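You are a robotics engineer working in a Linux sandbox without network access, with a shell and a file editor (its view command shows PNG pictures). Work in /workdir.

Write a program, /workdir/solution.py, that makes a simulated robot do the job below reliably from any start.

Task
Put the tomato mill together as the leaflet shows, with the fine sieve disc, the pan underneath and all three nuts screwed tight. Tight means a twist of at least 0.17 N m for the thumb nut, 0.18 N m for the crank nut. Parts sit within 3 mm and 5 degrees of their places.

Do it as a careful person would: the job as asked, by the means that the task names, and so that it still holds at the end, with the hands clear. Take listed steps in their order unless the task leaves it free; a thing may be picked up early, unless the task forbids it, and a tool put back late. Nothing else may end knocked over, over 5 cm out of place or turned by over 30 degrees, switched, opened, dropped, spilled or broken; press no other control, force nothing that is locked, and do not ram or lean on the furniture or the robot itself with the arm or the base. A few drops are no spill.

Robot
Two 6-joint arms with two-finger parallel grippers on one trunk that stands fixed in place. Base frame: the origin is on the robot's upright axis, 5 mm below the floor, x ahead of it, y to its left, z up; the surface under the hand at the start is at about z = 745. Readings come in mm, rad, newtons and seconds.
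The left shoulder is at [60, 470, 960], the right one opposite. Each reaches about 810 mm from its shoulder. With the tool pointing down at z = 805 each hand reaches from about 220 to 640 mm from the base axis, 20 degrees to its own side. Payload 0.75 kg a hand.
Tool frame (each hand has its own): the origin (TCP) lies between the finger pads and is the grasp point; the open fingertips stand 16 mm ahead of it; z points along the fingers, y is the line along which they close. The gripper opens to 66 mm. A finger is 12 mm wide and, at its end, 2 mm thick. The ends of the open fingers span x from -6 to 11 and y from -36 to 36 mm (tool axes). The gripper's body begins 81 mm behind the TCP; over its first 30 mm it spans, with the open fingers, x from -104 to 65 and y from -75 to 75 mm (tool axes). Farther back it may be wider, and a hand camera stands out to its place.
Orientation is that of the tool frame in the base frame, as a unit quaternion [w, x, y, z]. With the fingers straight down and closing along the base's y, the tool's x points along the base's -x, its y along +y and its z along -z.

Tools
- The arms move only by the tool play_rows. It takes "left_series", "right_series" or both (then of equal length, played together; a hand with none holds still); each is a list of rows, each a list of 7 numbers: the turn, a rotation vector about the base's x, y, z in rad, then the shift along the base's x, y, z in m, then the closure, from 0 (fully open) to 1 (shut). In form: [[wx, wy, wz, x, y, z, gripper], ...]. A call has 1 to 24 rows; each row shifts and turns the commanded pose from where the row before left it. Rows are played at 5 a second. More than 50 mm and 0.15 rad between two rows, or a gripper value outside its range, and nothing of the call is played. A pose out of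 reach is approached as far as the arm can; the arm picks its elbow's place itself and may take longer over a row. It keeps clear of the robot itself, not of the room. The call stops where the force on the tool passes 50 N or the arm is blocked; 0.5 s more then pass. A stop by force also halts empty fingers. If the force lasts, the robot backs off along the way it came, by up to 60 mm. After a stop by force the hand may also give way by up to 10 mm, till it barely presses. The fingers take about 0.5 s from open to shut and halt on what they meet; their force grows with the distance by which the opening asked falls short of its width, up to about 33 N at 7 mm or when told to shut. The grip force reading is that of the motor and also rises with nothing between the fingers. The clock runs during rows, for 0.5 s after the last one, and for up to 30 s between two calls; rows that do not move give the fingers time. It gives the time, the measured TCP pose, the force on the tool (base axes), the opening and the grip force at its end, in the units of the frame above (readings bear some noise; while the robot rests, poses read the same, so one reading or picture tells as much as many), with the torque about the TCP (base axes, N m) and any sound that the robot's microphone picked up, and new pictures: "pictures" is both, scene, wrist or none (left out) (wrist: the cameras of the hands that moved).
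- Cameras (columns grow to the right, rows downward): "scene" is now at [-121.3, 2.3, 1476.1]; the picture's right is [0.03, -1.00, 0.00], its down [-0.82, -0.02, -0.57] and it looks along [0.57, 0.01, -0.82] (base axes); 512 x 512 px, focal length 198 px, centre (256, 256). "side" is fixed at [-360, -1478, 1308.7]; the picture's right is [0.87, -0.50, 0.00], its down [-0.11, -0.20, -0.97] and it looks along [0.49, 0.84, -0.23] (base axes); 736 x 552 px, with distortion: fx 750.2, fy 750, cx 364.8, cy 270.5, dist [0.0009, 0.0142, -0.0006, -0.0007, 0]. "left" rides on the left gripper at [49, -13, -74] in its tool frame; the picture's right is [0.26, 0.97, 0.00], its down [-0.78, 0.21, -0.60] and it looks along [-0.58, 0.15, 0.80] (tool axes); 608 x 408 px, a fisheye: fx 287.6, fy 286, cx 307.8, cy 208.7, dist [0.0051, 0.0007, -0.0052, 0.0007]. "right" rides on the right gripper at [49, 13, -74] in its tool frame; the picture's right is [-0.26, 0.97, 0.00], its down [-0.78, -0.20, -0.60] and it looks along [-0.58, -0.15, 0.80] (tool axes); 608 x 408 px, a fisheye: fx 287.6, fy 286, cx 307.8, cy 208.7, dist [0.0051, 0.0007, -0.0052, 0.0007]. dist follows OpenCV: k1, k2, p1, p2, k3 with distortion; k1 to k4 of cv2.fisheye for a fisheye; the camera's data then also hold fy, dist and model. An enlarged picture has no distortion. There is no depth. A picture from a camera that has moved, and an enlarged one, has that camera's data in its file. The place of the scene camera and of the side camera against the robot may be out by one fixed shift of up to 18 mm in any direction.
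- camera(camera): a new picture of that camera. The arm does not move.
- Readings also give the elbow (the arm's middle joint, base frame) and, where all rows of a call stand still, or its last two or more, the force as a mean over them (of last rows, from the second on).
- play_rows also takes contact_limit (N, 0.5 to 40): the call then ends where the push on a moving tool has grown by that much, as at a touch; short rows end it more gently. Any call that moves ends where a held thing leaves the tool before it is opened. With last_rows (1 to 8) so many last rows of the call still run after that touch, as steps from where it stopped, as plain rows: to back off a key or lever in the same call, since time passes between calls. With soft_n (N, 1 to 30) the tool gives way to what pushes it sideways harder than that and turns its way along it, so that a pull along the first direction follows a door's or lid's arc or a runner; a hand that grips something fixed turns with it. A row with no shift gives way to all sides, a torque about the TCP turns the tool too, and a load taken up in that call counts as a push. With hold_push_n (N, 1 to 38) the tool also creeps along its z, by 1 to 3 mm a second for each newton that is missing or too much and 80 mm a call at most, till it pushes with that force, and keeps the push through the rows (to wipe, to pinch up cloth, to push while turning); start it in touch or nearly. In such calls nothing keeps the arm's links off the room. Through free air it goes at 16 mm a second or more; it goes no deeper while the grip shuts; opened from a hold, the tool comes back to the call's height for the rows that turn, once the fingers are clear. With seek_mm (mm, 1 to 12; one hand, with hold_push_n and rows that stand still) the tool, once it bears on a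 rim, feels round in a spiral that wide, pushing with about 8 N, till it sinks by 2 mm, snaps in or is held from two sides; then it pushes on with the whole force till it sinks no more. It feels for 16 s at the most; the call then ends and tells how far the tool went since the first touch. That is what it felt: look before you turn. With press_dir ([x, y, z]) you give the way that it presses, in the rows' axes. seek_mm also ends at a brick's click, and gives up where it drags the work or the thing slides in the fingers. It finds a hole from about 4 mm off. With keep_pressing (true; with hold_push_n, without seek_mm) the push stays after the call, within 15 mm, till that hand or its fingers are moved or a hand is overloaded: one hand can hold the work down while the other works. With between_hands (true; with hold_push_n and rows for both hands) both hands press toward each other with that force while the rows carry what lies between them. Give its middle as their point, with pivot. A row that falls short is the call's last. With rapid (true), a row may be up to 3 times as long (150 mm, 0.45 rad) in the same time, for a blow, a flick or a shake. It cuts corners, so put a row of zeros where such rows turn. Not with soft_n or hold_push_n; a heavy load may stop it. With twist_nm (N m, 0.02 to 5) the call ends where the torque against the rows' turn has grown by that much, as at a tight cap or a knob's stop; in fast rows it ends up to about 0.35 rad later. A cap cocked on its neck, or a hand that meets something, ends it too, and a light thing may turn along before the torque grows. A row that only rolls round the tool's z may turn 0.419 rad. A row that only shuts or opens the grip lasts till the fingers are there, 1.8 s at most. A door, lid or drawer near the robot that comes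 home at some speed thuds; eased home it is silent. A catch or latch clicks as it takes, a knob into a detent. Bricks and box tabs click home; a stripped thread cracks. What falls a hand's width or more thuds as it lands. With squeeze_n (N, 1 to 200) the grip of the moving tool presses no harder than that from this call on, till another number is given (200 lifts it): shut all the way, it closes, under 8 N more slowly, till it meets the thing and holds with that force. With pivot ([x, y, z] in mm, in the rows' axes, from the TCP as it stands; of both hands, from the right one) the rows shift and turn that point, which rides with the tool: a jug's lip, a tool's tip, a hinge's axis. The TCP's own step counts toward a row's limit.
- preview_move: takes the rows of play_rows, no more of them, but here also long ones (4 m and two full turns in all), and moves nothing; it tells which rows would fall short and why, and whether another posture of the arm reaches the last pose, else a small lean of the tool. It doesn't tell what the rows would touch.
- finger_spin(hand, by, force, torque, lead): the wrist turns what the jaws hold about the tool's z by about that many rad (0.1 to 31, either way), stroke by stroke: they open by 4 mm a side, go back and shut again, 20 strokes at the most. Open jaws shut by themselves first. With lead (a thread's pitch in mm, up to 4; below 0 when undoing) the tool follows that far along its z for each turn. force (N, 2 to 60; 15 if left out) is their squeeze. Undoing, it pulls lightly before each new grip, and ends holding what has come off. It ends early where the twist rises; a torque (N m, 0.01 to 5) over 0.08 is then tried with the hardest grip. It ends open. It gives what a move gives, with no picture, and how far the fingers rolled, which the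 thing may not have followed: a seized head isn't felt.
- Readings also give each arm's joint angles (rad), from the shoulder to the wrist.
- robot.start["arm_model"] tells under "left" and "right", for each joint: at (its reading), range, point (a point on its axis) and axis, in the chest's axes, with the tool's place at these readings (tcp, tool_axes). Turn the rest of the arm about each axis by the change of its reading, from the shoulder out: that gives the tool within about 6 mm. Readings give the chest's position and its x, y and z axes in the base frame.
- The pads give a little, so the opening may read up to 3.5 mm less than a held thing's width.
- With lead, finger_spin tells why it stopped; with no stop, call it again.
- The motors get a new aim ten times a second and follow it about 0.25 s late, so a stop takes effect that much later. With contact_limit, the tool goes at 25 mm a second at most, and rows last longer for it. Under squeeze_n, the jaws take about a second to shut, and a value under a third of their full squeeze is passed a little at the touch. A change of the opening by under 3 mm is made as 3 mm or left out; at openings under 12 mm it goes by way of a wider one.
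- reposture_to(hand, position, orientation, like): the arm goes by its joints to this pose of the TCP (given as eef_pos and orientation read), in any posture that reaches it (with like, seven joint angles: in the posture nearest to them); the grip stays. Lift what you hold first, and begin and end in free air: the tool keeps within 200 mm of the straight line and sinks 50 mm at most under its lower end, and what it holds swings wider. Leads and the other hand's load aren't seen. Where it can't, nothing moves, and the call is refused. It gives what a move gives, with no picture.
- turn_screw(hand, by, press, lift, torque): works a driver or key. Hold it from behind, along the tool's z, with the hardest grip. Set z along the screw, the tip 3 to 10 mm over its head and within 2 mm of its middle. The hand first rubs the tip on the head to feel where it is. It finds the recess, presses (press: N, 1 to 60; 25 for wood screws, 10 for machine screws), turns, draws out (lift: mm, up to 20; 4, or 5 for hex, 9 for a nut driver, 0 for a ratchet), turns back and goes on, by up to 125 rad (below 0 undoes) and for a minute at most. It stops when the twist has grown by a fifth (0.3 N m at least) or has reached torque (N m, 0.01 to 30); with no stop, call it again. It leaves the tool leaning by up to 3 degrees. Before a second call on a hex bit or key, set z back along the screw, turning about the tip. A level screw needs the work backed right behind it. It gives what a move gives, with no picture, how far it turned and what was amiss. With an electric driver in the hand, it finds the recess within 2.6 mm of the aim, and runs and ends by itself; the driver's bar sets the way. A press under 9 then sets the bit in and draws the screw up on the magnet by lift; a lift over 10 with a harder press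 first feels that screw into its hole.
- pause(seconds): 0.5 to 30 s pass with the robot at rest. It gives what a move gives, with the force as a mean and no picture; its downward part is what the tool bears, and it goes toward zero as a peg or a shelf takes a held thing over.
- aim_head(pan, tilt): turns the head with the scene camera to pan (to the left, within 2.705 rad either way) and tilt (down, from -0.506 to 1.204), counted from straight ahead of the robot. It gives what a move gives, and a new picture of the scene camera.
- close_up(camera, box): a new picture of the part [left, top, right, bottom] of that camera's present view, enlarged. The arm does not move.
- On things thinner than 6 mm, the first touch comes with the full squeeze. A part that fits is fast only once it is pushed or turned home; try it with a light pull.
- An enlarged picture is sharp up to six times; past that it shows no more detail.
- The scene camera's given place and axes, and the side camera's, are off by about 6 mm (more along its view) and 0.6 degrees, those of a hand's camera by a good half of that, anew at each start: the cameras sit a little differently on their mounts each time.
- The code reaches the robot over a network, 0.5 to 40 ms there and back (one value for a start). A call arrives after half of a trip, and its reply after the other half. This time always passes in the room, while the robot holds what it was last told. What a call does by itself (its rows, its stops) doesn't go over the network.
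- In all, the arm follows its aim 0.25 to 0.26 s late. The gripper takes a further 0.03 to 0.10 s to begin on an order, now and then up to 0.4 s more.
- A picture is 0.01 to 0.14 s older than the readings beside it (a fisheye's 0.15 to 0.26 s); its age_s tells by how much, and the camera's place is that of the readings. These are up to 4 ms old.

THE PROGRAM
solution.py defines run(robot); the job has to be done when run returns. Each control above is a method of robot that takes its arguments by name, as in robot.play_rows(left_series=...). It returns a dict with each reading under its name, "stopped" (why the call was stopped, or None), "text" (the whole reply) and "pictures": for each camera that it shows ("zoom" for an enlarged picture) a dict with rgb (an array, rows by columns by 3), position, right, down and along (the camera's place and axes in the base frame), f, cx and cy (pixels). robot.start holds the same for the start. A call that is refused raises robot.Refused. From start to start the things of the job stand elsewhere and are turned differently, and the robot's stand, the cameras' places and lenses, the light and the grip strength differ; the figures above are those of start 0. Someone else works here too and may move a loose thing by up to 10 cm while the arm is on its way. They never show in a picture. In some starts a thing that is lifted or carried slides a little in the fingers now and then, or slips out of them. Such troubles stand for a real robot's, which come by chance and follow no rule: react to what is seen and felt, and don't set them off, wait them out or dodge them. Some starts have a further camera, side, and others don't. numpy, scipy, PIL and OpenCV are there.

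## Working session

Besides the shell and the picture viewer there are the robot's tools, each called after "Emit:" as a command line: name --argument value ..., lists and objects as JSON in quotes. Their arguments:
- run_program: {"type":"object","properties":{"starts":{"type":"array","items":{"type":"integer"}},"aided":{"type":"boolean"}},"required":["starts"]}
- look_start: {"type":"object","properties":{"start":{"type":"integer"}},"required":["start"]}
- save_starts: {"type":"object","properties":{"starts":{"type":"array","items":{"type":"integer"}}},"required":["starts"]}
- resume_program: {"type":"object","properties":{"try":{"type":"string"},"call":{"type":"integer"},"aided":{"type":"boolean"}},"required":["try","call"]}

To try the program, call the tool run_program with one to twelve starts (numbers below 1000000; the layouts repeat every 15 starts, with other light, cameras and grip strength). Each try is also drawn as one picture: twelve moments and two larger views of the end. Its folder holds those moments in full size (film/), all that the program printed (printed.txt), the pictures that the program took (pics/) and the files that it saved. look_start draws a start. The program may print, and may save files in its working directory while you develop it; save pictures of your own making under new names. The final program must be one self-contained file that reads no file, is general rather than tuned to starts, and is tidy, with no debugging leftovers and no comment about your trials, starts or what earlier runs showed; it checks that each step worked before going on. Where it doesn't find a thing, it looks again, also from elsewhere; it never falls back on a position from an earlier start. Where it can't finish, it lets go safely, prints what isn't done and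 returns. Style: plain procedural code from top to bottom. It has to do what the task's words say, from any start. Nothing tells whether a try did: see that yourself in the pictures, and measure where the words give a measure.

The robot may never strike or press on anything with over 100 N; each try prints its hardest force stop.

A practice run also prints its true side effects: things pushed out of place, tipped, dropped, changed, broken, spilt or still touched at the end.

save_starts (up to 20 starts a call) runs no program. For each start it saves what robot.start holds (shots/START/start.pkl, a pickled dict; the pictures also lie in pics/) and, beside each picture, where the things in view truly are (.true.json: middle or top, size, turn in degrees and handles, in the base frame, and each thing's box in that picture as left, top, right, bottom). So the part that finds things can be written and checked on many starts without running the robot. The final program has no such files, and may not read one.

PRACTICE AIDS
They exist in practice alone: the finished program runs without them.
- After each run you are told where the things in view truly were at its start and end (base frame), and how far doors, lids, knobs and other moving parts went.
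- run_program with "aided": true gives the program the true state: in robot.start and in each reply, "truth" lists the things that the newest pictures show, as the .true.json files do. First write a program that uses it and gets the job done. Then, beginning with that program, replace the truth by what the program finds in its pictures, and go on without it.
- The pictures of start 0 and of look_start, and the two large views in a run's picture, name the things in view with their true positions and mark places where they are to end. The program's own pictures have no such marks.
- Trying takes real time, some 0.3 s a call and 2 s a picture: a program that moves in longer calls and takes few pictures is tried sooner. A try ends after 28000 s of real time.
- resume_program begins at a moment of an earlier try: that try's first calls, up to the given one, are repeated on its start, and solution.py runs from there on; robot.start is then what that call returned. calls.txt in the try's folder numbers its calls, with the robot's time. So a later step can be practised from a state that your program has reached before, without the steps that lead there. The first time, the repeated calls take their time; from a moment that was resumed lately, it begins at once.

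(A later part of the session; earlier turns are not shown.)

```bash
cd /workdir && cat src/00* src/10_arm.py src/20_camera.py 2>/dev/null
```

```text
import cv2
import numpy as np
from scipy.optimize import least_squares
from scipy.spatial import ConvexHull
from scipy.spatial.transform import Rotation

HANDS = ('left', 'right')
CAMERAS = HANDS + ('scene',)
SIDE = {'left': 1, 'right': -1}
UP = np.array([0., 0., 1.])
MIDDLE = np.array([480., 0., 745.])

# The arms, in mm.
SHOULDER = {hand: np.array([60., 470. * SIDE[hand], 960.]) for hand in HANDS}
UPPER_ARM = np.array([59.55, 0., 300.])
FOREARM, WRIST = 300., 199.8

# What the program knows: the robot, its newest readings, the calibration and where the things are.
S = {}


class Trouble(Exception):
    """A step did not work out."""


# ---------------------------------------------------------------- poses (4 x 4 matrices, mm)

def shift(x, y=None, z=None):
    T = np.eye(4)
    T[:3, 3] = x if y is None else (x, y, z)
    return T


def turn(vector):
    T = np.eye(4)
    T[:3, :3] = cv2.Rodrigues(np.array(vector, float))[0]
    return T


def rx(degrees):
    return turn([np.radians(degrees), 0, 0])


def ry(degrees):
    return turn([0, np.radians(degrees), 0])


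def rz(degrees):
    return turn([0, 0, np.radians(degrees)])


def inv(T):
    return np.linalg.inv(T)


def norm(v):
    return np.linalg.norm(v, axis=-1)


def unit(v):
    return v / np.maximum(norm(v), 1e-9)[..., None]


def apply(T, points):
    return np.asarray(points, float) @ T[:3, :3].T + T[:3, 3]


def wrap(degrees, period=360):
    return (degrees + period / 2) % period - period / 2


def bearing(v):
    return np.degrees(np.arctan2(v[1], v[0]))


def yaw_of(T):
    return bearing([T[0, 0] + T[1, 1], T[1, 0] - T[0, 1]])


def heading_of(T):
    return bearing(T[:3, 2] - T[:3, 0])


def tilt_of(T):
    return np.degrees(np.arccos(np.clip(T[2, 2], -1, 1)))


def between(A, B):
    """The turn and the shift, along the base's axes, that lead from A to B."""
    return np.r_[Rotation.from_matrix(B[:3, :3] @ A[:3, :3].T).as_rotvec(), B[:3, 3] - A[:3, 3]]


def stepped(T, step):
    """T turned about its own origin and shifted, along the base's axes."""
    N = turn(step[:3]) @ T
    N[:3, 3] = T[:3, 3] + step[3:6]
    return N


def raised(T, height):
    return shift(0, 0, height) @ T


def tool_pose(point, heading, lean=0., roll=0.):
    """The tool at a point. Its camera looks toward the heading and its fingers lean that way; then it rolls."""
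    return shift(point) @ rz(heading) @ ry(-lean) @ rz(roll) @ ry(180)


# ---------------------------------------------------------------- kinematics

def forward(hand, q):
    a = np.degrees(q)
    return (shift(SHOULDER[hand]) @ rz(a[0]) @ ry(a[1]) @ shift(UPPER_ARM) @ ry(a[2]) @ shift(0, 0, FOREARM)
            @ rz(a[3]) @ ry(a[4]) @ rz(a[5]) @ shift(0, 0, WRIST))


def inverse(hand, T):
    wrist = T[:3, 3] - WRIST * T[:3, 2] - SHOULDER[hand]
    upper, crook = norm(UPPER_ARM), np.arctan2(UPPER_ARM[0], UPPER_ARM[2])
    bend = np.arccos(np.clip((wrist @ wrist - upper ** 2 - FOREARM ** 2) / (2 * upper * FOREARM), -1, 1))
    waist = np.arctan2(wrist[1], wrist[0])
    shoulder = (np.arctan2(norm(wrist[:2]), wrist[2]) - crook
                - np.arctan2(FOREARM * np.sin(bend), upper + FOREARM * np.cos(bend)))
    M = (turn([0, 0, waist]) @ turn([0, shoulder + bend + crook, 0])).T @ T
    return np.array([waist, shoulder, bend + crook, np.arctan2(M[1, 2], M[0, 2]),
                     np.arccos(np.clip(M[2, 2], -1, 1)), np.arctan2(M[2, 1], -M[2, 0])])


def true_pose(hand, q):
    """Where the tool truly is when the joints read q."""
    return S['base'][hand] @ forward(hand, q + S['offsets'][hand])


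def joints_for(hand, T):
    """What the joints read when the tool truly is at T."""
    return inverse(hand, inv(S['base'][hand]) @ T) - S['offsets'][hand]


def reachable(hand, T):
    q = joints_for(hand, T)
    return q[1] < 1.17 and 0.5 < q[2] < 2.9 and abs(q[3]) < 2 and 0.35 < q[4] < 2.12 and abs(q[5]) < 2.85


def slack(q):
    """How far the command leads each joint while it turns backward and forward, from weight and friction."""
    load = 1.3 * np.cos(q[1]) + 6.6 * np.sin(q[1]) + 3.9 * np.sin(q[1] + q[2])
    return np.array([[-1.5, -3 - 3.7 * load, -16, -3, -4, -3], [1.5, -2, -3, 3, 4, 3]]) / 1000


def read_pose(hand):
    w, x, y, z = S['now'][hand + '_orientation']
    return shift(S['now'][hand + '_eef_pos']) @ turn(Rotation.from_quat([x, y, z, w]).as_rotvec())


def joints(hand):
    return inverse(hand, read_pose(hand))


def tool(hand):
    return true_pose(hand, joints(hand))


def gap(hand):
    return S['now'][hand + '_finger_gap']


# ---------------------------------------------------------------- moving

def send(hand, rows, **options):
    try:
        S['now'] = S['robot'].play_rows(**{hand + '_series': rows}, **options)
    except S['robot'].Refused as refusal:
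        raise Trouble('the %s arm refused to move: %s' % (hand, refusal))
    return S['now']['stopped'] or 'out of reach' * ('out of reach' in S['now']['text'])


def play(hand, aims, rest=0, **options):
    """Commands a series of joint angles, a row or more each, and notes how far the joints stay behind."""
    last = forward(hand, joints(hand) + S['lag'][hand])
    rows = []
    for q in aims:
        pose = forward(hand, q)
        step = between(last, pose)
        count = int(max(norm(step[:3]) / 0.148, norm(step[3:]) / 49)) + 1
        rows += [np.r_[step[:3] / count, step[3:] / count / 1000, S['closure'][hand]].tolist()] * count
        last = pose
    rows += [[0.] * 6 + [S['closure'][hand]]] * rest
    for first in range(0, len(rows), 24):
        stopped = send(hand, rows[first:first + 24], **options)
        if stopped:
            S['lag'][hand] = slack(joints(hand)).mean(0)
            raise Trouble('the %s arm stopped: %s' % (hand, stopped))
    S['lag'][hand] = inverse(hand, last) - joints(hand)


def move(hand, *poses, speed=30., rest=0, straight=True, touching=False):
    """Goes through the poses at so many mm a row, in straight lines or by its joints, leading each by its slack."""
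    last = tool(hand)
    path = [joints(hand)]
    for pose in poses:
        step, start = between(last, pose), path[-1]
        change = joints_for(hand, pose) - start
        angle = norm(step[:3]) if straight else abs(change).max()
        count = int(max(norm(step[3:]) / speed, angle / min(0.125, speed / 120))) + 1
        shares = list(np.arange(1, count + 1) / count)
        if norm(step[3:]) / count > 10:
            shares[-1:] = [1 - 0.4 / count, 1 - 0.1 / count, 1]
        path += [joints_for(hand, stepped(last, step * k)) if straight else start + change * k for k in shares]
        last = pose
    lead, aims = S['lag'][hand], []
    for before, q in zip(path, path[1:]):
        lead = np.clip(lead + (q - before) * [1, 6, 2, 1, 1, 1], *slack(q))
        aims.append(q + lead)
    play(hand, aims, rest)
    if not touching:
        S['lag'][hand] += 0.6 * (np.clip(S['lag'][hand], *slack(path[-1])) - S['lag'][hand])


def relax(hand):
    """Takes the push off what the hand touches."""
    q = joints(hand)
    play(hand, [q + slack(q).mean(0)])


def eased(hand, T, axis=None):
    """The pose, leaned about an axis or away from the shoulder, as little as brings it within reach."""
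    axis = np.cross(unit((T[:3, 3] - SHOULDER[hand]) * [1, 1, 0]), UP) if axis is None else axis
    for lean in sorted(range(-70, 70), key=abs):
        pose = stepped(T, np.r_[axis * np.radians(lean), 0, 0, 0])
        if reachable(hand, pose):
            return pose
    raise Trouble('the %s arm cannot reach there' % hand)


def travel(hand, goal, height, speed=35.):
    """Goes up to a height over the table, across, and down to the goal."""
    start, end = (eased(hand, raised(T, max(S['table'] + height - T[2, 3], 0))) for T in (tool(hand), goal))
    if start[2, 3] > tool(hand)[2, 3] + 3:
        move(hand, start, speed=speed)
    move(hand, end, speed=speed, straight=False)
    if end[2, 3] > goal[2, 3]:
        move(hand, goal, speed=speed)


def jacobian(hand, point):
    here = tool(hand) @ shift(point)
    return np.array([between(here, true_pose(hand, joints(hand) + 1e-4 * e) @ shift(point)) / 1e-4
                     for e in np.eye(6)]).T


def correction(J, error, weights):
    """The change of the joints that takes an error out. The shoulder sticks, so the others make it."""
    return np.linalg.lstsq(J * weights[:, None] * [1, 0, 1, 1, 1, 1], error * weights, rcond=1e-9)[0]


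def nudge(hand, change):
    """Turns the joints by a little, keeping any push."""
    q, lag = joints(hand), S['lag'][hand]
    back, ahead = slack(q)
    lead = np.clip(lag + change * [1, 3, 1, 1, 1, 1], np.minimum(back, lag), np.maximum(ahead, lag))
    play(hand, [q + change + lead])


def settle(hand, goal, within=0.7, height=1.2, tilt=0.8, point=(0, 0, 0), tries=7):
    """Trims the tool onto the goal."""
    weights = 1 / np.r_[np.radians([tilt, tilt, tilt / 2]), within, within, height]
    for attempt in range(tries):
        error = between(tool(hand) @ shift(point), goal @ shift(point))
        if max(norm(part) for part in np.split(error * weights, [3, 5])) < 1:
            break
        J = jacobian(hand, point)
        change = correction(J, error, weights)
        if norm((error - J @ change) * weights) > 0.8 and attempt < tries - 2:
            move(hand, goal, speed=3)
        else:
            nudge(hand, 0.7 * change)


def roll(hand, angle, step=0.41, **options):
    """Rolls the wrist alone, to an angle; tells whether it got there."""
    aim = joints(hand) + S['lag'][hand]
    count = int(abs(angle - aim[5]) / step) + 1
    row = np.r_[forward(hand, aim)[:3, 2] * (angle - aim[5]) / count, 0, 0, 0, S['closure'][hand]].tolist()
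    stopped = any(send(hand, [row] * min(count - first, 24), **options) for first in range(0, count, 24))
    S['lag'][hand] = slack(aim).mean(0) if stopped else np.r_[aim[:5], angle] - joints(hand)
    return not stopped


def jaws(hand, opening, squeeze=200):
    """Opens the fingers to so many mm, or shuts them at 0."""
    S['closure'][hand] = float(np.clip(1 - opening / 66, 0, 1))
    play(hand, [], rest=2, squeeze_n=squeeze)
    return gap(hand)


# ---------------------------------------------------------------- cameras

def given_place(picture):
    axes = np.c_[picture['right'], picture['down'], picture['along']]
    return shift(picture['position']) @ turn(Rotation.from_matrix(axes).as_rotvec())


def camera_place(camera, given):
    """Where a camera truly is, from where it is said to be."""
    if camera == 'scene':
        return S['base'][camera] @ given
    mount = S['mount'][camera]
    return true_pose(camera, inverse(camera, given @ inv(mount))) @ mount @ S['askew'][camera]


def snap(camera, box):
    picture = S['robot'].close_up(camera=camera, box=[int(round(v)) for v in box])['pictures']['zoom']
    given = given_place(picture)
    return {'camera': camera, 'rgb': np.ascontiguousarray(picture['rgb'], np.uint8), 'f': picture['f'],
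            'centre': np.array([picture['cx'], picture['cy']]) - 0.5,
            'given': given, 'place': camera_place(camera, given),
            'hands': [(tool(hand), gap(hand)) for hand in HANDS]}


def look(camera, point, radius):
    """An enlarged picture of what lies within the radius round a point."""
    lens = S['lens'][camera]
    given = given_place(lens) if camera == 'scene' else read_pose(camera) @ S['mount'][camera]
    x, y, z = apply(inv(camera_place(camera, given)), point)
    if camera == 'scene':
        middle, half = np.array([x, y]) / z, radius / z
    else:
        middle, half = unit(np.array([x, y])) * np.arctan2(np.hypot(x, y), z), np.arctan(radius / norm([x, y, z]))
    size = np.array(lens['rgb'].shape[1::-1])
    half = np.clip(half * lens['f'], size[0] / 12, size[1] / 2 - 4)
    middle = np.clip(middle * lens['f'] + [lens['cx'], lens['cy']], half, size - half)
    return snap(camera, np.r_[middle - half, middle + half])


def scene_tiles():
    lens = S['lens']['scene']
    size = 2 * round(lens['f'] / 4)
    corners = [np.round([lens['cx'] + i * size, lens['cy'] + j * size]) for j in (-1, 0) for i in (-1.5, -0.5, 0.5)]
    return [snap('scene', np.r_[corner, corner + size]) for corner in corners]


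def survey():
    """One large picture of the whole table, from enlarged pictures of the scene camera."""
    tiles = scene_tiles()
    return dict(tiles[0], rgb=np.vstack([np.hstack([tile['rgb'] for tile in row]) for row in (tiles[:3], tiles[3:])]))


def project(view, points):
    local = (points - view['place'][:3, 3]) @ view['place'][:3, :3]
    return local[..., :2] / np.maximum(local[..., 2:], 1.) * view['f'] + view['centre']


def rays(view, pixels):
    flat = (np.atleast_2d(pixels) - view['centre']) / view['f']
    return unit(np.c_[flat, np.ones(len(flat))]) @ view['place'][:3, :3].T


# ---------------------------------------------------------------- calibration

def parked(hand):
    return tool_pose([300, 480 * SIDE[hand], 1060], 0)


def matched_spots(views):
    """Pairs of pictures, with the pixels at which both show the same spots."""
    sift = cv2.SIFT_create(1800, contrastThreshold=0.008, enable_precise_upscale=True)
    found, pairs = [], []
    for view in views:
        dark = (cv2.GaussianBlur(view['rgb'].max(2), (0, 0), 2) < 75).astype(np.uint8)
        robot = cv2.dilate(cv2.erode(dark, np.ones((15, 15))), np.ones((31, 31)))
        keys, marks = sift.detectAndCompute(cv2.cvtColor(view['rgb'], cv2.COLOR_RGB2GRAY), 1 - robot)
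        if len(keys) > 20:
            found.append((view, np.array([key.pt for key in keys]), np.sqrt(marks / marks.sum(1, keepdims=True))))
    for index, (a, pixels_a, marks_a) in enumerate(found):
        for b, pixels_b, marks_b in found[:index]:
            if a['camera'] == b['camera'] == 'scene':
                continue
            alike = marks_a @ marks_b.T
            own, partner = np.arange(len(alike)), alike.argmax(1)
            best, mutual = alike.max(1), alike.argmax(0)[partner] == own
            alike[own, partner] = 0
            clear = mutual & (1 - best < 0.6 * (1 - alike.max(1)))
            if clear.sum() < 16:
                continue
            at_a, at_b = pixels_a[clear], pixels_b[partner[clear]]
            agree = cv2.findEssentialMat((at_a - a['centre']) / a['f'], (at_b - b['centre']) / b['f'], np.eye(3),
                                         cv2.RANSAC, 0.999, 0.004)[1]
            if agree is not None and agree.sum() >= 14:
                pairs.append((a, b, at_a[agree.ravel() > 0], at_b[agree.ravel() > 0]))
    return pairs


def table_plane(pairs):
    """The lowest level that many matched spots lie on, as its slopes and its height in the middle of the work."""
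    spots = []
    for a, b, at_a, at_b in pairs:
        ray_a, ray_b = rays(a, at_a), rays(b, at_b)
        across = np.cross(ray_a, ray_b)
        reach = (np.cross(b['place'][:3, 3] - a['place'][:3, 3], ray_b) * across).sum(1) / (norm(across) ** 2 + 1e-12)
        spots += list((a['place'][:3, 3] + reach[:, None] * ray_a)[norm(across) > 0.25])
    spots = np.array(spots)
    spots = spots[(norm(spots[:, :2] - MIDDLE[:2]) < 600) & (abs(spots[:, 2] - MIDDLE[2]) < 40)]
    terms = np.c_[spots[:, :2] - MIDDLE[:2], np.ones(len(spots))]
    _, cell, crowd = np.unique(spots[:, :2] // 30, axis=0, return_inverse=True, return_counts=True)
    weights = 1 / (crowd[cell.ravel()] + 2)
    slopes = np.linspace(-0.012, 0.012, 13)
    planes = np.array([(a, b, z) for a in slopes for b in slopes for z in np.arange(-30, 30) + MIDDLE[2]])
    scores = [weights @ (np.exp(-0.5 * above ** 2) - 3. * (abs(above + 10) < 3))
              for above in (spots[:, 2] - terms @ plane for plane in planes)]
    plane = planes[np.argmax(scores)]
    for _ in range(5):
        near = np.sqrt(weights) * np.exp(-0.15 * (spots[:, 2] - terms @ plane) ** 2)
        plane = np.linalg.lstsq(terms * near[:, None], spots[:, 2] * near, rcond=None)[0]
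    return plane


def solve_calibration(views):
    """Finds how the arms stand, their joints' offsets and the cameras' seats that make all pictures agree."""
    pairs = matched_spots(views)
    for camera in CAMERAS:
        if sum(len(at) for a, b, at, _ in pairs if camera in (a['camera'], b['camera'])) < 150:
            raise Trouble('the %s camera shows too little to calibrate by' % camera)
    pivots = (MIDDLE, MIDDLE, S['lens']['scene']['position'])
    spread = np.r_[[0.015, 0.015, 0.02, 12, 12, 12] * 3, [1e-6, 0.01, 0.015, 0.05, 0.05, 0.05] * 2,
                   [0.006, 0.006, 0.006, 3, 3, 6] * 2]

    def misses(x):
        values = (x * spread).reshape(7, 6)
        S['base'] = {camera: stepped(shift(pivot), step) @ inv(shift(pivot))
                     for camera, pivot, step in zip(CAMERAS, pivots, values)}
        S['offsets'] = dict(zip(HANDS, values[3:]))
        S['askew'] = {hand: stepped(np.eye(4), step) for hand, step in zip(HANDS, values[5:])}
        for view in views:
            view['place'] = camera_place(view['camera'], view['given'])
        out = [np.repeat(x / 3, 16)]
        for hand in HANDS:
            usual = tool_pose([400, 250 * SIDE[hand], 850], 0)
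            out.append(np.repeat((true_pose(hand, inverse(hand, usual)) - usual)[:3, 3] / 8, 16))
        for a, b, at_a, at_b in pairs:
            base = unit(a['place'][:3, 3] - b['place'][:3, 3])
            ray_a, ray_b = rays(a, at_a), rays(b, at_b)
            across_a, across_b = np.cross(base, ray_a), np.cross(base, ray_b)
            out.append((across_a * ray_b).sum(1) / np.hypot(norm(across_a), norm(across_b)) / 0.001)
        return np.concatenate(out)

    x = least_squares(misses, np.zeros(len(spread)), loss='soft_l1', f_scale=3, max_nfev=8).x
    x = least_squares(misses, x, loss='cauchy', max_nfev=12).x
    if np.median(abs(misses(x))) > 1.5:
        raise Trouble('the pictures do not agree on a calibration')
    rise_x, rise_y, S['table'] = table_plane(pairs)
    for camera in CAMERAS:
        S['base'][camera] = shift(MIDDLE) @ turn([-rise_y, rise_x, 0]) @ shift(-MIDDLE) @ S['base'][camera]
    print('calib', len(pairs), np.degrees([rise_x, rise_y]), S['table'])  # DEV


def calibration_views(hand, drift):
    """Pictures of the work from postures that move every joint."""
    views = []
    for x, y, z, heading, lean, roll in (
            (330, 400, 1000, -25, 10, 0), (440, 400, 940, -25, 0, -55), (480, 300, 960, -25, 20, -80),
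            (470, 220, 990, -30, 20, 50), (400, 300, 930, 20, 0, 0), (330, 250, 900, -35, 15, 25),
            (300, 120, 930, -70, 15, 80), (290, 30, 970, -55, 0, 30), (350, 130, 1000, -20, 25, -25),
            (400, 230, 1020, -50, -10, 0)):
        side = SIDE[hand]
        move(hand, tool_pose([x - drift, y * side, z + drift], heading * side, lean, roll * side), speed=40, rest=3)
        views.append(snap(hand, [104, 4, 504, 404]))
    move(hand, parked(hand), speed=45)
    return views


def calibrate(robot):
    S.update(robot=robot, now=robot.start, lens=dict(robot.start['pictures']), closure=dict.fromkeys(HANDS, 0.),
             base=dict.fromkeys(CAMERAS, np.eye(4)), offsets=dict.fromkeys(HANDS, np.zeros(6)),
             askew=dict.fromkeys(HANDS, np.eye(4)))
    S['lag'] = {hand: slack(joints(hand)).mean(0) for hand in HANDS}
    S['mount'] = {hand: inv(read_pose(hand)) @ given_place(S['lens'][hand]) for hand in HANDS}
    for hand in HANDS:
        move(hand, parked(hand), speed=45)
    S['lens']['scene'] = robot.aim_head(pan=0., tilt=0.85)['pictures']['scene']
    views = []
    for drift in (0, 15, 30):
        views += calibration_views('left', drift) + calibration_views('right', drift)
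        try:
            solve_calibration(views + scene_tiles())
            return views
        except Trouble as trouble:
            print(trouble)
    raise Trouble('the arms and cameras could not be calibrated')
```

```bash
cd /workdir && cat src/30_shapes.py src/31_parts.py src/40_see.py
```

```text
# ---------------------------------------------------------------- shapes
# A shape is a list of edges, of round sides (their outline depends on the view) and of solids that hide edges.

def path(points, spacing=1.5):
    points = np.array(points, float)
    along = np.r_[0, np.cumsum(norm(np.diff(points, axis=0)))]
    count = int(np.clip(along[-1] / spacing, 2, 3 * np.sqrt(along[-1]) + 20))
    stops = np.array([np.interp(np.linspace(0, along[-1], 2 * count + 1), along, axis) for axis in points.T]).T
    return [('edge', stops[1::2], unit(np.diff(stops[::2], axis=0)))]


def circle(r, z, x=0., y=0., start=0., end=360., count=120):
    a = np.radians(np.linspace(start, end, count + 1))
    return np.c_[x + r * np.cos(a), y + r * np.sin(a), z + 0 * a]


def ring(r, z, x=0., y=0.):
    return path(circle(r, z, x, y), min(1.5, r / 3))


def oblong(x0, x1, y0, y1, z):
    corners = [(x0, y0, z), (x1, y0, z), (x1, y1, z), (x0, y1, z)]
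    return sum((path([corners[k - 1], corners[k]]) for k in range(4)), [])


def solid(*points):
    points = np.vstack(points)
    return [('solid', np.unique(ConvexHull(points).equations.round(5), axis=0), points)]


def block(x0, x1, y0, y1, z0, z1):
    return solid([(x, y, z) for x in (x0, x1) for y in (y0, y1) for z in (z0, z1)])


def box(x0, x1, y0, y1, z0, z1):
    posts = sum((path([(x, y, z0), (x, y, z1)]) for x in (x0, x1) for y in (y0, y1)), [])
    return oblong(x0, x1, y0, y1, z0) + oblong(x0, x1, y0, y1, z1) + posts + block(x0, x1, y0, y1, z0, z1)


def side(r0, z0, r1, z1, x=0., y=0.):
    count = int(np.clip((z1 - z0) / 1.5, 2, 20))
    share = (np.arange(count) + 0.5) / count
    return [('side', np.c_[x + 0 * share, y + 0 * share, z0 + (z1 - z0) * share],
             (r0 + (r1 - r0) * share, (r1 - r0) / (z1 - z0)))]


def rod(r, z0, z1, x=0., y=0.):
    return side(r, z0, r, z1, x, y) + solid(circle(r, z0, x, y, count=24), circle(r, z1, x, y, count=24))


def drum(r, z0, z1, x=0., y=0.):
    return rod(r, z0, z1, x, y) + ring(r, z0, x, y) + ring(r, z1, x, y)


def wall(r0, z0, r1, z1, thickness):
    rims = ((r0, z0), (r0 - thickness, z0), (r1, z1), (r1 - thickness, z1))
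    return sum((solid(*[circle(r, z, 0, 0, a, a + 20, 2) for r, z in rims]) for a in range(0, 360, 20)),
               side(r0, z0, r1, z1))


def blade(r, start, end, z0, z1):
    rim = circle(r, np.linspace(z0, z1, 15), 0, 0, start, end, 14)
    root = rim * [0.22, 0.22, 1]
    shape = path(rim) + path([root[0], rim[0]]) + path([root[-1], rim[-1]])
    for k in range(14):
        top = np.r_[rim[k:k + 2], root[k:k + 2]]
        shape += solid(top, top - 1.5 * UP)
    return shape


# Each thing stands on its origin, with x pointing away from its front; sizes are scaled to what is seen.
STUD = 87.35
SHAPES = {
    'frame': box(-66, 66, -85, 85, 1.3, 6.6) + ring(51.8, 9) + ring(55.3, 70.6) + ring(44.2, 71.8)
    + wall(55.3, 70.6, 55.3, 89, 3.5) + wall(55.3, 89, 75, 145.6, 3.7) + ring(75, 145.6) + ring(71.3, 145.6)
    + sum((rod(4.3, 8, 95, 33.1 * i, 74 * j) for i in (-1, 1) for j in (-1, 1)), [])
    + sum((box(-12, 12, 75 * j, 100.5 * j, 138.2, 145) + rod(2.8, 145, 163.4, 0, STUD * j)
           + ring(2.2, 164.4, 0, STUD * j) for j in (-1, 1)), []),
    'pan': wall(48.3, 2.5, 51.8, 41, 2) + ring(52.2, 43.2) + ring(48.3, 2.4) + box(-127.5, -53, -7.9, 7.9, 30, 39.7)
    + solid(circle(48, 0, count=18), circle(48, 2, count=18)),
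    'disc': rod(50.8, 0, 2) + ring(50.8, 1.6) + drum(8.55, 2, 17.2) + ring(5, 17.2),
    'rotor': drum(10.4, 13.7, 32.6) + rod(5.67, 32.6, 78) + ring(5.67, 78) + box(-3.25, 3.25, -3.25, 3.25, 79, 89.6)
    + rod(2.75, 89.6, 99) + ring(2.2, 100) + blade(46.4, -89, 190, 0.8, 28.8),
    'spring': rod(8.85, 1.5, 31) + ring(8.85, 31) + ring(7.05, 31) + ring(8.85, 1.5),
    'bar': box(-12.25, 12.25, -100.6, 100.6, 0.3, 7.4) + ring(6.3, 7.4) + ring(3.55, 7.4, 0, STUD)
    + ring(3.55, 7.4, 0, -STUD),
    'thumb nut': drum(11.8, 3.7, 13.2) + ring(3.1, 13.2),
    'crank': drum(10.1, 0, 11.2) + oblong(-3.55, 3.55, -3.55, 3.55, 11.7) + box(-65.2, -10, -6.2, 6.2, 0.4, 4.2)
    + rod(10.35, 8, 32, -58.1),
    'crank nut': drum(12.35, 0, 14.3) + ring(10.45, 16.2),
    'tip': rod(2.8, -10, -1) + ring(2.2, 0),
}
TEXTURES = {'spring': sum((ring(8.9, z) for z in (9, 16, 23)), [])}
ROUND = ('disc', 'spring', 'thumb nut', 'crank nut')

# The ranges of log(red / green) and log(green / blue).
TINTS = {'grey': ([-0.2, -0.2], [0.3, 0.35]), 'frame': ([0.3, -0.3], [1.3, 0.7]),
         'crank': ([-0.1, -0.1], [0.4, 0.7]), 'thumb nut': ([0., 0.45], [0.7, 2.5])}


# ---------------------------------------------------------------- fitting shapes to pictures

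FINGER = solid([(x, y, 16) for x in (-3, 7.5) for y in (0, 2)], [(-9, 3.5, -62), (13, 3.5, -62)],
               [(x, y, z) for x in (-22, 25) for y in (19, 38) for z in (-45, -81)])
PALM = block(-35, 35, -75, 75, -200, -81)


def sized(T):
    return T @ np.diag([S['scale']] * 3 + [1])


def hidden(points, eye, shape, T, margin):
    """Which of the points the shape hides from the eye."""
    points, eye = apply(inv(T), points), apply(inv(T), eye)
    out = np.zeros(len(points), bool)
    for kind, planes, _ in shape:
        if kind == 'solid':
            start = points @ planes[:, :3].T + planes[:, 3] - margin
            slope = (eye - points) @ planes[:, :3].T
            cross = -start / np.where(abs(slope) < 1e-9, 1e-9, slope)
            out |= np.where(slope < 0, cross, 0).max(1, initial=0) < np.where(slope >= 0, cross, 1).min(1, initial=1)
    return out


def outline(view, shape, T, others=()):
    """The points and directions, in the shape's own frame, of the edges that a picture should show."""
    eye = view['place'][:3, 3]
    points, directions = [], []
    for kind, at, more in shape:
        if kind == 'edge':
            points.append(at)
            directions.append(more)
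        elif kind == 'side':
            radius, slope = more
            toward = apply(inv(sized(T)), eye) - at[0]
            cosine = (radius[0] + slope * toward[2]) / max(norm(toward[:2]), 1e-6)
            for way in (-1, 1) if abs(cosine) < 1 else ():
                outward = rz(bearing(toward) + way * np.degrees(np.arccos(cosine)))[:3, 0]
                points.append(at + radius[:, None] * outward)
                directions.append(np.tile(unit(UP + slope * outward), (len(at), 1)))
    points, directions = np.vstack(points), np.vstack(directions)
    world = apply(sized(T), points)
    blocked = hidden(world, eye, shape, sized(T), -0.15)
    for other, place in others:
        blocked |= hidden(world, eye, other, sized(place), -0.15)
    for place, opening in view['hands']:
        blocked |= hidden(world, eye, PALM, place, 0)
        for way in (-1, 1):
            blocked |= hidden(world, eye, FINGER, place @ np.diag([1, way, 1, 1]) @ shift(0, opening / 2, 0), 0.3)
    return points[~blocked], directions[~blocked]


def in_picture(view, T, points, directions):
    """The pixels of edge points, the edges' normals there, and which of them lie inside the picture."""
    pixels = project(view, apply(sized(T), points))
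    along = project(view, apply(sized(T), points + 0.1 * directions)) - pixels
    inside = ((pixels > 4) & (pixels < np.subtract(view['rgb'].shape[1::-1], 5))).all(1)
    return pixels, unit(along[:, ::-1] * [1, -1]), inside


def pixels_per_mm(view, point):
    return view['f'] / max(apply(inv(view['place']), point)[2], 10.)


def sample(image, pixels):
    flat = pixels.reshape(-1, pixels.shape[-2], 2).astype(np.float32)
    return cv2.remap(image, flat, None, cv2.INTER_LINEAR).reshape(pixels.shape[:-1] + image.shape[2:])


def slopes(view):
    """The picture's colour gradient as its products xx, xy and yy."""
    if 'slopes' not in view:
        tones = cv2.GaussianBlur(np.log(view['rgb'].astype(np.float32) + 30), (0, 0), 1.1)
        tones = 2.5 * tones - 1.5 * tones.mean(2, keepdims=True)
        gx, gy = cv2.Sobel(tones, -1, 1, 0) / 8, cv2.Sobel(tones, -1, 0, 1) / 8
        view['slopes'] = np.dstack([(gx * gx).mean(2), (gx * gy).mean(2), (gy * gy).mean(2)])
    return view['slopes']


def edge_field(view, blur):
    """The doubled direction of the nearest edge at each pixel, of length 1 where the edge is plain."""
    key = ('field', round(blur, 1))
    if key not in view:
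        xx, xy, yy = cv2.GaussianBlur(slopes(view), (0, 0), blur).transpose(2, 0, 1)
        view[key] = np.dstack([xx - yy, 2 * xy]) / (xx + yy + np.float32(0.0005 / np.hypot(1, blur)))[..., None]
    return view[key]


def agreement(view, pixels, normals, blur):
    field = sample(edge_field(view, max(blur, 0.6)), pixels)
    return field[..., 0] * (normals[..., 0] ** 2 - normals[..., 1] ** 2) + field[..., 1] * 2 * normals.prod(-1)


def scan(views, shape, poses, reach, step, others=(), axes=np.eye(3)[:2]):
    """Slides a shape from each of the poses along two axes; gives the best score and its pose."""
    spots = np.arange(-reach, reach + step / 2, step)
    offsets = np.array([(a, b) for a in spots for b in spots]) @ axes
    best = (-1, poses[0])
    for T in poses:
        scores = []
        for view in views:
            points, directions = outline(view, shape, T, others)
            _, normals, inside = in_picture(view, T, points, directions)
            use = np.nonzero(inside)[0][::1 + inside.sum() // 250]
            if len(use) >= 12:
                pixels = project(view, apply(sized(T), points[use]) + offsets[:, None])
                scores.append(agreement(view, pixels, normals[use], 0.4 * step * pixels_per_mm(view, T[:3, 3])))
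        if scores:
            scores = np.hstack(scores).mean(1)
            if scores.max() > best[0]:
                best = (scores.max(), shift(offsets[scores.argmax()]) @ T)
    return best


def turned(T, angles):
    return [T @ rz(angle) for angle in angles]


def nearest_edges(view, pixels, normals, reach):
    """How far along each normal the likeliest edge lies, in pixels, and how plain it is."""
    steps = np.arange(-np.ceil(2 * reach), np.ceil(2 * reach) + 0.1)
    xx, xy, yy = sample(slopes(view), pixels[:, None] + steps[:, None] * normals[:, None]).transpose(2, 0, 1)
    nx, ny = normals.T[:, :, None]
    across = np.sqrt(np.maximum((xx - yy) * (nx * nx - ny * ny) + 4 * xy * nx * ny, 0))
    left, middle, right = across[:, :-2], across[:, 1:-1], across[:, 2:]
    plain = np.where((middle >= left) & (middle > right), middle ** 2 / (middle ** 2 + 0.02 ** 2), 0)
    pick = np.arange(len(pixels)), (plain * middle ** 0.3 * np.exp(-0.5 * (steps[1:-1] / reach) ** 2)).argmax(1)
    fraction = (right - left)[pick] / np.maximum(2 * (2 * middle - left - right)[pick], 1e-9)
    return steps[1:-1][pick[1]] + np.clip(fraction, -0.5, 0.5), plain[pick]


def fit(views, shape, T, spread, others=(), reach=1.5, expected=None, growth=1e-9):
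    """Fits a shape's edges to pictures. The spread tells how far it may turn (degrees) and shift (mm) from
    the expected pose, along its own axes; with growth, the common scale of all things is fitted too.
    Gives the share of its edges that were found, and its pose."""
    expected = T if expected is None else expected
    spread = np.r_[np.radians(spread[:3]), spread[3:], growth]
    nudges = [stepped(np.eye(4), 1e-4 * e) for e in np.eye(6)] + [np.diag([1.0001] * 3 + [1])]
    found = 0
    for index, width in enumerate(np.geomspace(reach, 0.2, 7)):
        if index in (0, 3):
            outlines = [outline(view, shape, T, others) for view in views]
        rows, misses, hits = [np.diag(1 / spread)], [-np.r_[between(np.eye(4), inv(expected) @ T), 0] / spread], []
        for view, (points, directions) in zip(views, outlines):
            pixels, normals, inside = in_picture(view, T, points, directions)
            if inside.sum() < 6:
                continue
            points, pixels, normals = points[inside], pixels[inside], normals[inside]
            zoom = pixels_per_mm(view, apply(sized(T), points.mean(0)))
            window = max(width * zoom, 1.5)
            miss, plain = nearest_edges(view, pixels, normals, window)
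            J = np.array([((project(view, apply(sized(T @ nudge), points)) - pixels) * normals).sum(1) / 1e-4
                          for nudge in nudges]).T
            weight = np.sqrt(plain / (1 + (miss / (0.7 * window)) ** 2)) / max(0.5 * zoom, 1.5)
            rows.append(J * weight[:, None])
            misses.append(miss * weight)
            hits.append(np.sqrt(plain) * (abs(miss) < max(0.35 * zoom, 1.2)))
        if sum(map(len, hits)) < 12:
            return 0., T
        step = np.linalg.lstsq(np.vstack(rows), np.concatenate(misses), rcond=None)[0]
        T = T @ stepped(np.eye(4), step)
        S['scale'] *= 1 + step[6]
        found = np.concatenate(hits).mean()
    return found, T


def tint_miss(view, name, T):
    """How far the colour of what covers a thing's place is from that thing's colour."""
    mask = np.zeros(view['rgb'].shape[:2], np.uint8)
    for kind, _, corners in SHAPES[name]:
        if kind == 'solid':
            cv2.fillConvexPoly(mask, cv2.convexHull(project(view, apply(sized(T), corners)).astype(np.int32)), 1)
    if mask.sum() < 20:
        return 1.
    red, green, blue = np.log(view['rgb'][mask > 0] + 10.).mean(0)
    low, high = TINTS.get(name, TINTS['grey'])
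    tint = np.array([red - green, green - blue])
    return norm(tint - np.clip(tint, low, high))


def sightings(view, name, places, reach, step, turns):
    """The likeliest poses of a thing near the given places, each with its score, the best first."""
    shape = SHAPES[name] + TEXTURES.get(name, [])
    rough = sorted((scan([view], shape, turned(T, turns), reach, step) for T in places), key=lambda seen: -seen[0])
    rough = sorted(rough[:80], key=lambda seen: tint_miss(view, name, seen[1]) - seen[0])
    out = []
    for _, T in rough[:6]:
        T = scan([view], shape, turned(T, range(-4, 5, 2) if len(turns) > 1 else [0]), step, step / 3)[1]
        found, T = fit([view], SHAPES[name], T, [0.01, 0.01, 3, 5, 5, 0.01])
        if all(norm(T[:3, 3] - other[:3, 3]) > 15 for _, other in out):
            out.append(((found + scan([view], shape, [T], 0, 1)[0]) / 2 - tint_miss(view, name, T), T))
    return sorted(out, key=lambda seen: -seen[0])
```

```bash
cd /workdir && cat src/50_find.py src/60_handle.py
```

```text
# ---------------------------------------------------------------- finding things

# How high over the table each thing is laid out, how fine the search for it is, and the least score that counts.
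BOARD = 11
SEARCH = {'frame': (0, 5, 0.38), 'pan': (BOARD, 4, 0.58), 'disc': (BOARD, 3, 0.55), 'rotor': (14, 3, 0.48),
          'spring': (BOARD, 2, 0.5), 'bar': (19.6, 3, 0.7), 'thumb nut': (BOARD, 2, 0.65),
          'crank': (BOARD, 2.5, 0.55), 'crank nut': (BOARD, 2, 0.65)}


def is_coarse(view, T):
    """Whether a sieve disc has large holes: then its pattern outlasts a blur."""
    spots = np.dstack(np.meshgrid(np.arange(-45, 45, 0.5), np.arange(-45, 45, 0.5), [2.]))
    tones = np.log(sample(view['rgb'], project(view, apply(sized(T), spots))).mean(2) + 10)
    pattern = cv2.GaussianBlur(tones, (0, 0), 3) - cv2.GaussianBlur(tones, (0, 0), 6)
    return np.median(abs(pattern[abs(norm(spots) - 29) < 11])) > 0.05


def search(view, name, near=MIDDLE, radius=650, turns=range(-16, 17, 8), below=0):
    """Looks for a thing that stands upright within a radius round a point; gives its likely poses, with scores."""
    laid_out, step, _ = SEARCH[name]
    reach = 12 * step
    height = S['table'] + (laid_out - below) * S['scale']
    places = [shift(x, y, height) for x in np.arange(200 + reach, 780, 2 * reach)
              for y in np.arange(-560, 660, 2 * reach) if np.hypot(x - near[0], y - near[1]) < radius]
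    seen = sightings(view, name, places, reach, step, (0,) if name in ROUND else turns)
    print('  search', name, [(round(float(score), 2), T[:2, 3].astype(int).tolist()) for score, T in seen[:3]])  # DEV
    return [(score, T) for score, T in seen if not (name == 'disc' and is_coarse(view, T))]


def likeliest(name, seen, count):
    return [T for score, T in sorted(seen, key=lambda sighting: -sighting[0])[:count] if score > SEARCH[name][2]]


def lookouts(hand):
    """Pictures of the table: first the scene camera's, then a hand camera's from several places."""
    park(hand)
    yield survey()
    for x, y in ((470, 280), (440, 120), (280, 260), (500, 440)):
        travel(hand, tool_pose([x, y * SIDE[hand], S['table'] + OVER_ALL], -25 * SIDE[hand], -8), OVER_ALL)
        play(hand, [], rest=2)
        yield snap(hand, [104, 4, 504, 404])


def find(hand, name):
    """The next place to try for a loose thing: where it was seen last, else where it is seen now.
    Places that were tried before count for less."""
    tried = S['tried'].setdefault(name, [])
    if not S['loose'].get(name):
        for view in lookouts(hand):
            seen = [(score - 0.1 * sum(norm((T - other)[:3, 3]) < 15 for other in tried[1:]), T)
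                    for below in {0, SEARCH[name][0]}
                    for score, T in search(view, name, [480, 250 * SIDE[hand]], 400, range(-180, 180, 10), below)]
            S['loose'][name] = likeliest(name, seen, 2)
            if S['loose'][name]:
                break
        else:
            tried.clear()
            raise Trouble('the %s is not to be seen' % name)
    tried.append(S['loose'][name].pop(0))
    return tried[-1]


def take_stock(views):
    """Finds the mill, the size of things by it, and the parts."""
    for view in lookouts('right'):
        for T in likeliest('frame', search(view, 'frame', turns=range(-32, 33, 8)), 1):
            for pictures, reach in (([view], 4), ([view] + views, 2), ([view] + views, 1)):
                T = fit(pictures, SHAPES['frame'], T, [0.01, 0.01, 3, 5, 5, 2], reach=reach, growth=0.05)[1]
            S['mill'], S['table'] = T, T[2, 3]
            for name in ('pan', 'disc', 'bar'):
                S['loose'][name] = likeliest(name, search(view, name), 1)
            for bar in S['loose']['bar']:
                for name in ('rotor', 'spring', 'thumb nut', 'crank', 'crank nut'):
                    S['loose'][name] = likeliest(name, search(view, name, bar[:3, 3], 190), 1 + (name == 'thumb nut'))
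            return
    raise Trouble('the mill is not to be seen')


# ---------------------------------------------------------------- measuring things

# How far a fit may turn and shift a thing that stands on the level, and one that lies in the mill.
STANDING = [0.1, 0.1, 5, 5, 5, 0.15]
LYING = [2, 2, 3, 3, 3, 1]
EYES = {'left': ('left',), 'right': HANDS}


def on_mill(height, y=0.):
    return S['mill'] @ shift(0, y * S['scale'], height * S['scale'])


def on_part(name, height):
    """An upright pose on the axis of a part that is already fitted."""
    T = S['mill'] @ S['fitted'][name]
    return shift(apply(sized(T), height * UP)) @ rz(yaw_of(T))


def in_the_way(leave_out=None):
    """The mill, the parts that are on it and those in the hands, each with its pose."""
    things = [('frame', S['mill'])] + [(name, S['mill'] @ T) for name, T in S['fitted'].items()]
    things += [(S['holding'][hand], tool(hand) @ T) for hand, T in S['held'].items()]
    return [(SHAPES[name], T) for name, T in things if name != leave_out]


def look_at(camera, name, T, margin):
    corners = apply(sized(T), np.vstack([corners for kind, _, corners in SHAPES[name] if kind == 'solid']))
    middle = (corners.max(0) + corners.min(0)) / 2
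    return look(camera, middle, norm(corners - middle).max() + margin)


def measure(views, name, T, spread, reach=0, angle=0, least=0.4):
    """The pose of a thing that is within so many mm and degrees of where it is expected."""
    shape, others = SHAPES[name], in_the_way(name)
    if reach:
        turns = [0] if name in ROUND else range(-angle, angle + 1, 2)
        T = scan(views, shape, turned(T, turns), reach, max(reach / 16, 0.5), others)[1]
    found, T = fit(views, shape, T, spread, others, 2.5 if name == 'frame' else 1.5)
    print('  see', name, [v['id'] for v in views], round(found, 2), ps(T if name == 'frame' or norm((T - S['mill'])[:2, 3]) > 100 else inv(S['mill']) @ T))  # DEV
    if found < least:
        raise Trouble('the %s is not where it was expected' % name)
    return T


def see(cameras, name, T, spread, reach=0, angle=0, least=0.4):
    return measure([look_at(camera, name, T, 8 + reach) for camera in cameras], name, T, spread, reach, angle, least)


def see_mill(cameras, reach=12, angle=6):
    S['mill'] = see(cameras, 'frame', S['mill'], [0.03, 0.03, 3, 5, 5, 0.1], reach, angle)


def find_mill():
    """Finds the mill again, with the arms out of the way."""
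    try:
        see_mill(['scene'], 32, 16)
    except Trouble:
        seen = search(survey(), 'frame', S['mill'][:3, 3], 250, yaw_of(S['mill']) + np.arange(-64, 65, 8))
        S['mill'] = (likeliest('frame', seen, 1) + [S['mill']])[0]
        see_mill(['scene'])


def see_held(hand):
    """Measures how the part sits in the fingers, between which it can slide and pivot."""
    name, T = S['holding'][hand], tool(hand) @ S['held'][hand]
    shape, others, spread = SHAPES[name], in_the_way(name), [1, 1, 1, 0.5, 0.5, 0.5]
    views = [look_at(camera, name, T, 12) for camera in EYES[hand]]
    found, T = fit(views, shape, T, spread, others, 0.8 if name == 'spring' else 2)
    pads = tool(hand) @ shift(0, 0, 12)
    poses = [pads @ ry(angle) @ inv(pads) @ T for angle in range(-24, 25, 2)]
    better, slid = fit(views, shape, scan(views, shape, poses, 8, 0.8, others, pads[:3, 0:3:2].T)[1], spread, others, 0.8)
    if better > found + 0.1:
        print('SLID', name, round(found, 2), round(better, 2), ps(inv(T) @ slid))  # DEV
        found, T = better, slid
    print('  held', name, [v['id'] for v in views], round(found, 2), round(better, 2), ps(inv(S['held'][hand]) @ inv(tool(hand)) @ T), gap(hand))  # DEV
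    if found < 0.4 or not holds(hand):
        raise Trouble('the %s does not sit in the fingers as it should' % name)
    S['held'][hand] = inv(tool(hand)) @ T


def watch():
    """Posts the left hand where its camera sees the mill's top from the side, and squares it with the mill."""
    post = S['mill'] @ tool_pose([-190, 0, 240], 5, 61)
    if norm((post - tool('left'))[:3, 3]) > 25:
        jaws('left', 66)
        travel('left', post, OVER_ALL)
        play('left', [], rest=2)
        T = see(['left'], 'frame', S['mill'], [0.5, 0.5, 1, 3, 3, 3], 3)
        S['base']['left'] = S['mill'] @ inv(T) @ S['base']['left']


# ---------------------------------------------------------------- picking and placing

OVER_ALL = 250

# Where the fingertips grip each part, how wide it is there, and the headings and leans that the tool may have.
ANY_WAY = range(0, 360, 10)
GRIPS = {'pan': ([-112, 0, 24], 15.8, [0], [15, 18, 21]),
         'disc': ([0, 0, 4.5], 17.1, ANY_WAY, range(0, 15, 3)),
         'rotor': ([0, 0, 62], 11.3, ANY_WAY, range(0, 64, 4)),
         'spring': ([0, 0, 17], 17.7, ANY_WAY, range(0, 56, 4)),
         'bar': ([0, 0, -3], 24.5, [90, -90], range(0, 44, 4)),
         'thumb nut': ([0, 0, 2.5], 23.6, ANY_WAY, range(0, 48, 4)),
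         'crank': ([0, 0, 2], 20.2, [-10, 0, 10, 20], range(0, 48, 4)),
         'crank nut': ([0, 0, 3], 24.7, ANY_WAY, range(0, 48, 4))}


def grip_on(name, heading, lean):
    return tool_pose(np.multiply(GRIPS[name][0], S['scale']) + ry(-lean)[:3, 2] * 8 + UP * (8 + lean / 15), heading, lean)


def wall_grip(angle, radius, height, lean, roll):
    """A pinch on a round wall that flares by about the lean."""
    return rz(angle) @ tool_pose(np.array([radius, 0, height]) * S['scale'], 180, lean, roll)


def workable(hand, T):
    return reachable(hand, T) and reachable(hand, raised(T, 50))


def facing(hand, name, seat, grip):
    """The seat, turned to suit the arm if the part may be turned any way."""
    if name not in ROUND + ('rotor',):
        return seat
    straight = seat @ rz(bearing(seat[:3, 3] - SHOULDER[hand]) - heading_of(seat @ grip))
    return next((T for T in turned(straight, range(0, -50, -5)) if workable(hand, T @ grip)), straight)


def choose_grip(hand, name, T, seat, free):
    """The tool's pose against the part that suits both where the part lies and where it goes.
    After a grip that failed, it comes from another side."""
    _, _, headings, leans = GRIPS[name]
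    wrist = (0, 1, -1)[S['missed'] % 3]
    for lean in leans:
        options = []
        for heading in headings:
            grip = grip_on(name, heading, lean)
            ends = T @ grip, facing(hand, name, seat, grip) @ grip
            if all(workable(hand, end) for end in ends) and reachable(hand, raised(ends[1], free)):
                options.append((sum(abs(joints_for(hand, end)[5] - wrist) ** 3 for end in ends), grip))
        if options:
            return min(options, key=lambda option: option[0])[1]
    raise Trouble('the %s is out of reach' % name)


def holds(hand):
    return hand in S['held'] and abs(gap(hand) - S['width'][hand]) < 4


def holding_at(hand, T):
    """The tool's pose when its part is at T."""
    return T @ inv(S['held'][hand])


def grasp(hand, name, T, grip, width):
    """Comes down on a part, measuring it from two heights, and shuts the fingers on it."""
    jaws(hand, 66)
    travel(hand, eased(hand, raised(T @ grip, 70)), OVER_ALL)
    play(hand, [], rest=1)
    spread = LYING if T[2, 3] > S['table'] + 50 else STANDING
    views = [look_at(hand, name, T, 20)]
    T = measure(views, name, T, spread, 16, 6, 0.5)
    move(hand, raised(T @ grip, 25), speed=20, rest=1)
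    views.append(look_at(hand, name, T, 8))
    measure(views[1:], name, T, spread, least=0.5)
    T = measure(views, name, T, spread)
    jaws(hand, width + 16)
    move(hand, T @ grip, speed=8)
    settle(hand, T @ grip)
    blocked = norm((tool(hand) - T @ grip)[:3, 3]) > 4
    if not blocked:
        jaws(hand, 0, 12)
    if blocked or abs(jaws(hand, 0) - width * S['scale'] + 1) > 3:
        S['missed'] += 1
        raise Trouble('the fingers did not get round the %s' % name)
    S['held'][hand], S['holding'][hand], S['width'][hand], S['taken from'][hand] = inv(tool(hand)) @ T, name, gap(hand), T


def take(hand, name, seat, free=0):
    """Picks a part up and lifts it straight off what it stands on, unless the hand has it already."""
    if hand not in S['held']:
        T = find(hand, name)
        grasp(hand, name, T, choose_grip(hand, name, T, seat, free), GRIPS[name][1])
        move(hand, raised(tool(hand), 50), speed=7)


def lower(hand, seat):
    """Lowers the held part straight onto its seat; where it catches, rubs it round in growing circles.
    Gives its height over the seat."""
    weights = 1 / np.r_[np.radians([0.8, 0.8, 0.3]), 0.4, 0.4, 1]
    point = S['held'][hand][:3, 3]
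    lowest, stalls, radius = np.inf, 0, 1.
    while True:
        error = between(tool(hand) @ S['held'][hand], seat)
        height, J = -error[5], jacobian(hand, point)
        trace(np.degrees(error[:3]).round(1), error[3:].round(1), S['now'][hand + '_ft_force'], stalls)  # DEV
        if height < lowest - 0.9:
            if stalls > 2:
                seat, radius = shift(-error[3], -error[4], 0) @ seat, 1.
            lowest, stalls = height, 0
        else:
            stalls += 1
        if height < -3 or (height < 1.2 and stalls > 1) or (height < 2.8 and stalls > 3) or radius > 5:
            print('  lowered', round(height, 1), error[3:5].round(1), stalls)  # DEV
            return height
        if stalls > 2:
            radius += 0.5
            if stalls == 3: print('  rub at', round(height, 1))  # DEV
            aim = joints(hand) + S['lag'][hand]
            rubs = [np.r_[0, 0, offset[1] / 25 * (S['holding'][hand] == 'crank'), offset]
                    for offset in circle(radius, 0, count=10)]
            play(hand, [aim + correction(J, rub, weights) for rub in rubs] + [aim])
        else:
            sink = -1.4 * inv(J)[:, 5] * ([0, 1, 1, 0, 0, 0] if stalls else 1)
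            nudge(hand, sink + 0.7 * correction(J, error * [1, 1, 1, 1, 1, 0], weights))


def let_go(hand, opening=0):
    relax(hand)
    S['held'].pop(hand, None)
    jaws(hand, gap(hand) + 12)
    if opening:
        jaws(hand, opening)


def put_down(hand, T):
    travel(hand, holding_at(hand, raised(T, 45)), OVER_ALL)
    if S['holding'][hand] not in ('rotor', 'spring'):
        move(hand, holding_at(hand, raised(T, 10)), speed=8)
    lower(hand, T)
    let_go(hand)


def park(hand):
    """Draws a hand out of the work and parks it, with the part that it holds."""
    if norm((tool(hand) - parked(hand))[:3, 3]) > 30:
        if not holds(hand):
            let_go(hand)
            move(hand, tool(hand) @ shift(0, 0, -40), speed=15)
        travel(hand, parked(hand), OVER_ALL + 50 * holds(hand))


def clear_away():
    """Puts back what the hands hold and parks them."""
    for hand in HANDS[::-1]:
        if holds(hand):
            put_down(hand, S['taken from'][hand])
        park(hand)


# ---------------------------------------------------------------- moving the mill

def see_gripped_mill(hand, grip):
    """Finds the mill, which can pivot between the fingers that hold it."""
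    pivot = shift(*tool(hand)[:2, 3], S['table']) @ rz(yaw_of(tool(hand) @ inv(grip)))
    guesses = [T @ shift(*-grip[:2, 3], 0) for T in turned(pivot, range(-24, 25, 2))]
    S['mill'] = guesses[len(guesses) // 2]
    if hand == 'right':
        views = [look_at(hand, 'frame', S['mill'], 40)]
        S['mill'] = measure(views, 'frame', scan(views, SHAPES['frame'], guesses, 12, 2)[1],
                            [0.01, 0.01, 5, 5, 5, 0.01], least=0.25)


def slide_mill(hand, grip, width, stops):
    """Takes hold of the mill and slides it over the table, through the given poses."""
    def holding(T):
        return eased(hand, T @ grip, (T @ grip)[:3, 1])

    start = holding(S['mill'])
    jaws(hand, 66)
    travel(hand, eased(hand, start @ shift(0, 0, -50)), OVER_ALL)
    play(hand, [], rest=1)
    see_mill([hand])
    start = holding(S['mill'])
    jaws(hand, width + 26)
    move(hand, start, speed=10)
    settle(hand, start, 1.5, 2, 2)
    if abs(jaws(hand, 0) - width) > 4:
        raise Trouble('the fingers did not get hold of the mill')
    for stop in stops:
        aim = stop
        for _ in range(2 if stop is stops[-1] else 1):
            move(hand, *[holding(stepped(S['mill'], between(S['mill'], aim) * k)) for k in np.linspace(0.2, 1, 5)],
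                 speed=9, rest=3, touching=True)
            see_gripped_mill(hand, grip)
            miss = between(S['mill'], stop)
            if norm(miss[3:]) < 8 and abs(miss[2]) < 0.09:
                break
            aim = stepped(aim, 0.7 * miss)
    park(hand)
    find_mill()


def fetch_mill():
    """Brings the mill to where an upright tool reaches all of it, its open front toward the left arm."""
    work = shift(285, -38, S['table']) @ rz(-92)
    for _ in range(5):
        mill, miss = S['mill'], between(S['mill'], work)
        if norm(miss[3:]) < (28 if S['fitted'] else 15) and abs(miss[2]) < (0.3 if S['fitted'] else 0.15):
            return
        clear_away()
        unturned = abs(yaw_of(mill)) < 45
        if unturned and mill[0, 3] > 330:
            slide_mill('left', wall_grip(165, 73.9, 146.6, 22, -90), 5.5,
                       [mill @ shift((290 - mill[0, 3]) / mill[0, 0], 0, 0)])
        else:
            sideways = [shift(miss[3:] + [10, -10, 0]) @ mill] if unturned and norm(miss[3:]) > 30 else []
            slide_mill('right', tool_pose(np.array([0, -85, 147]) * S['scale'], 90), 24 * S['scale'], sideways + [work])
    raise Trouble('the mill could not be brought within reach')
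```

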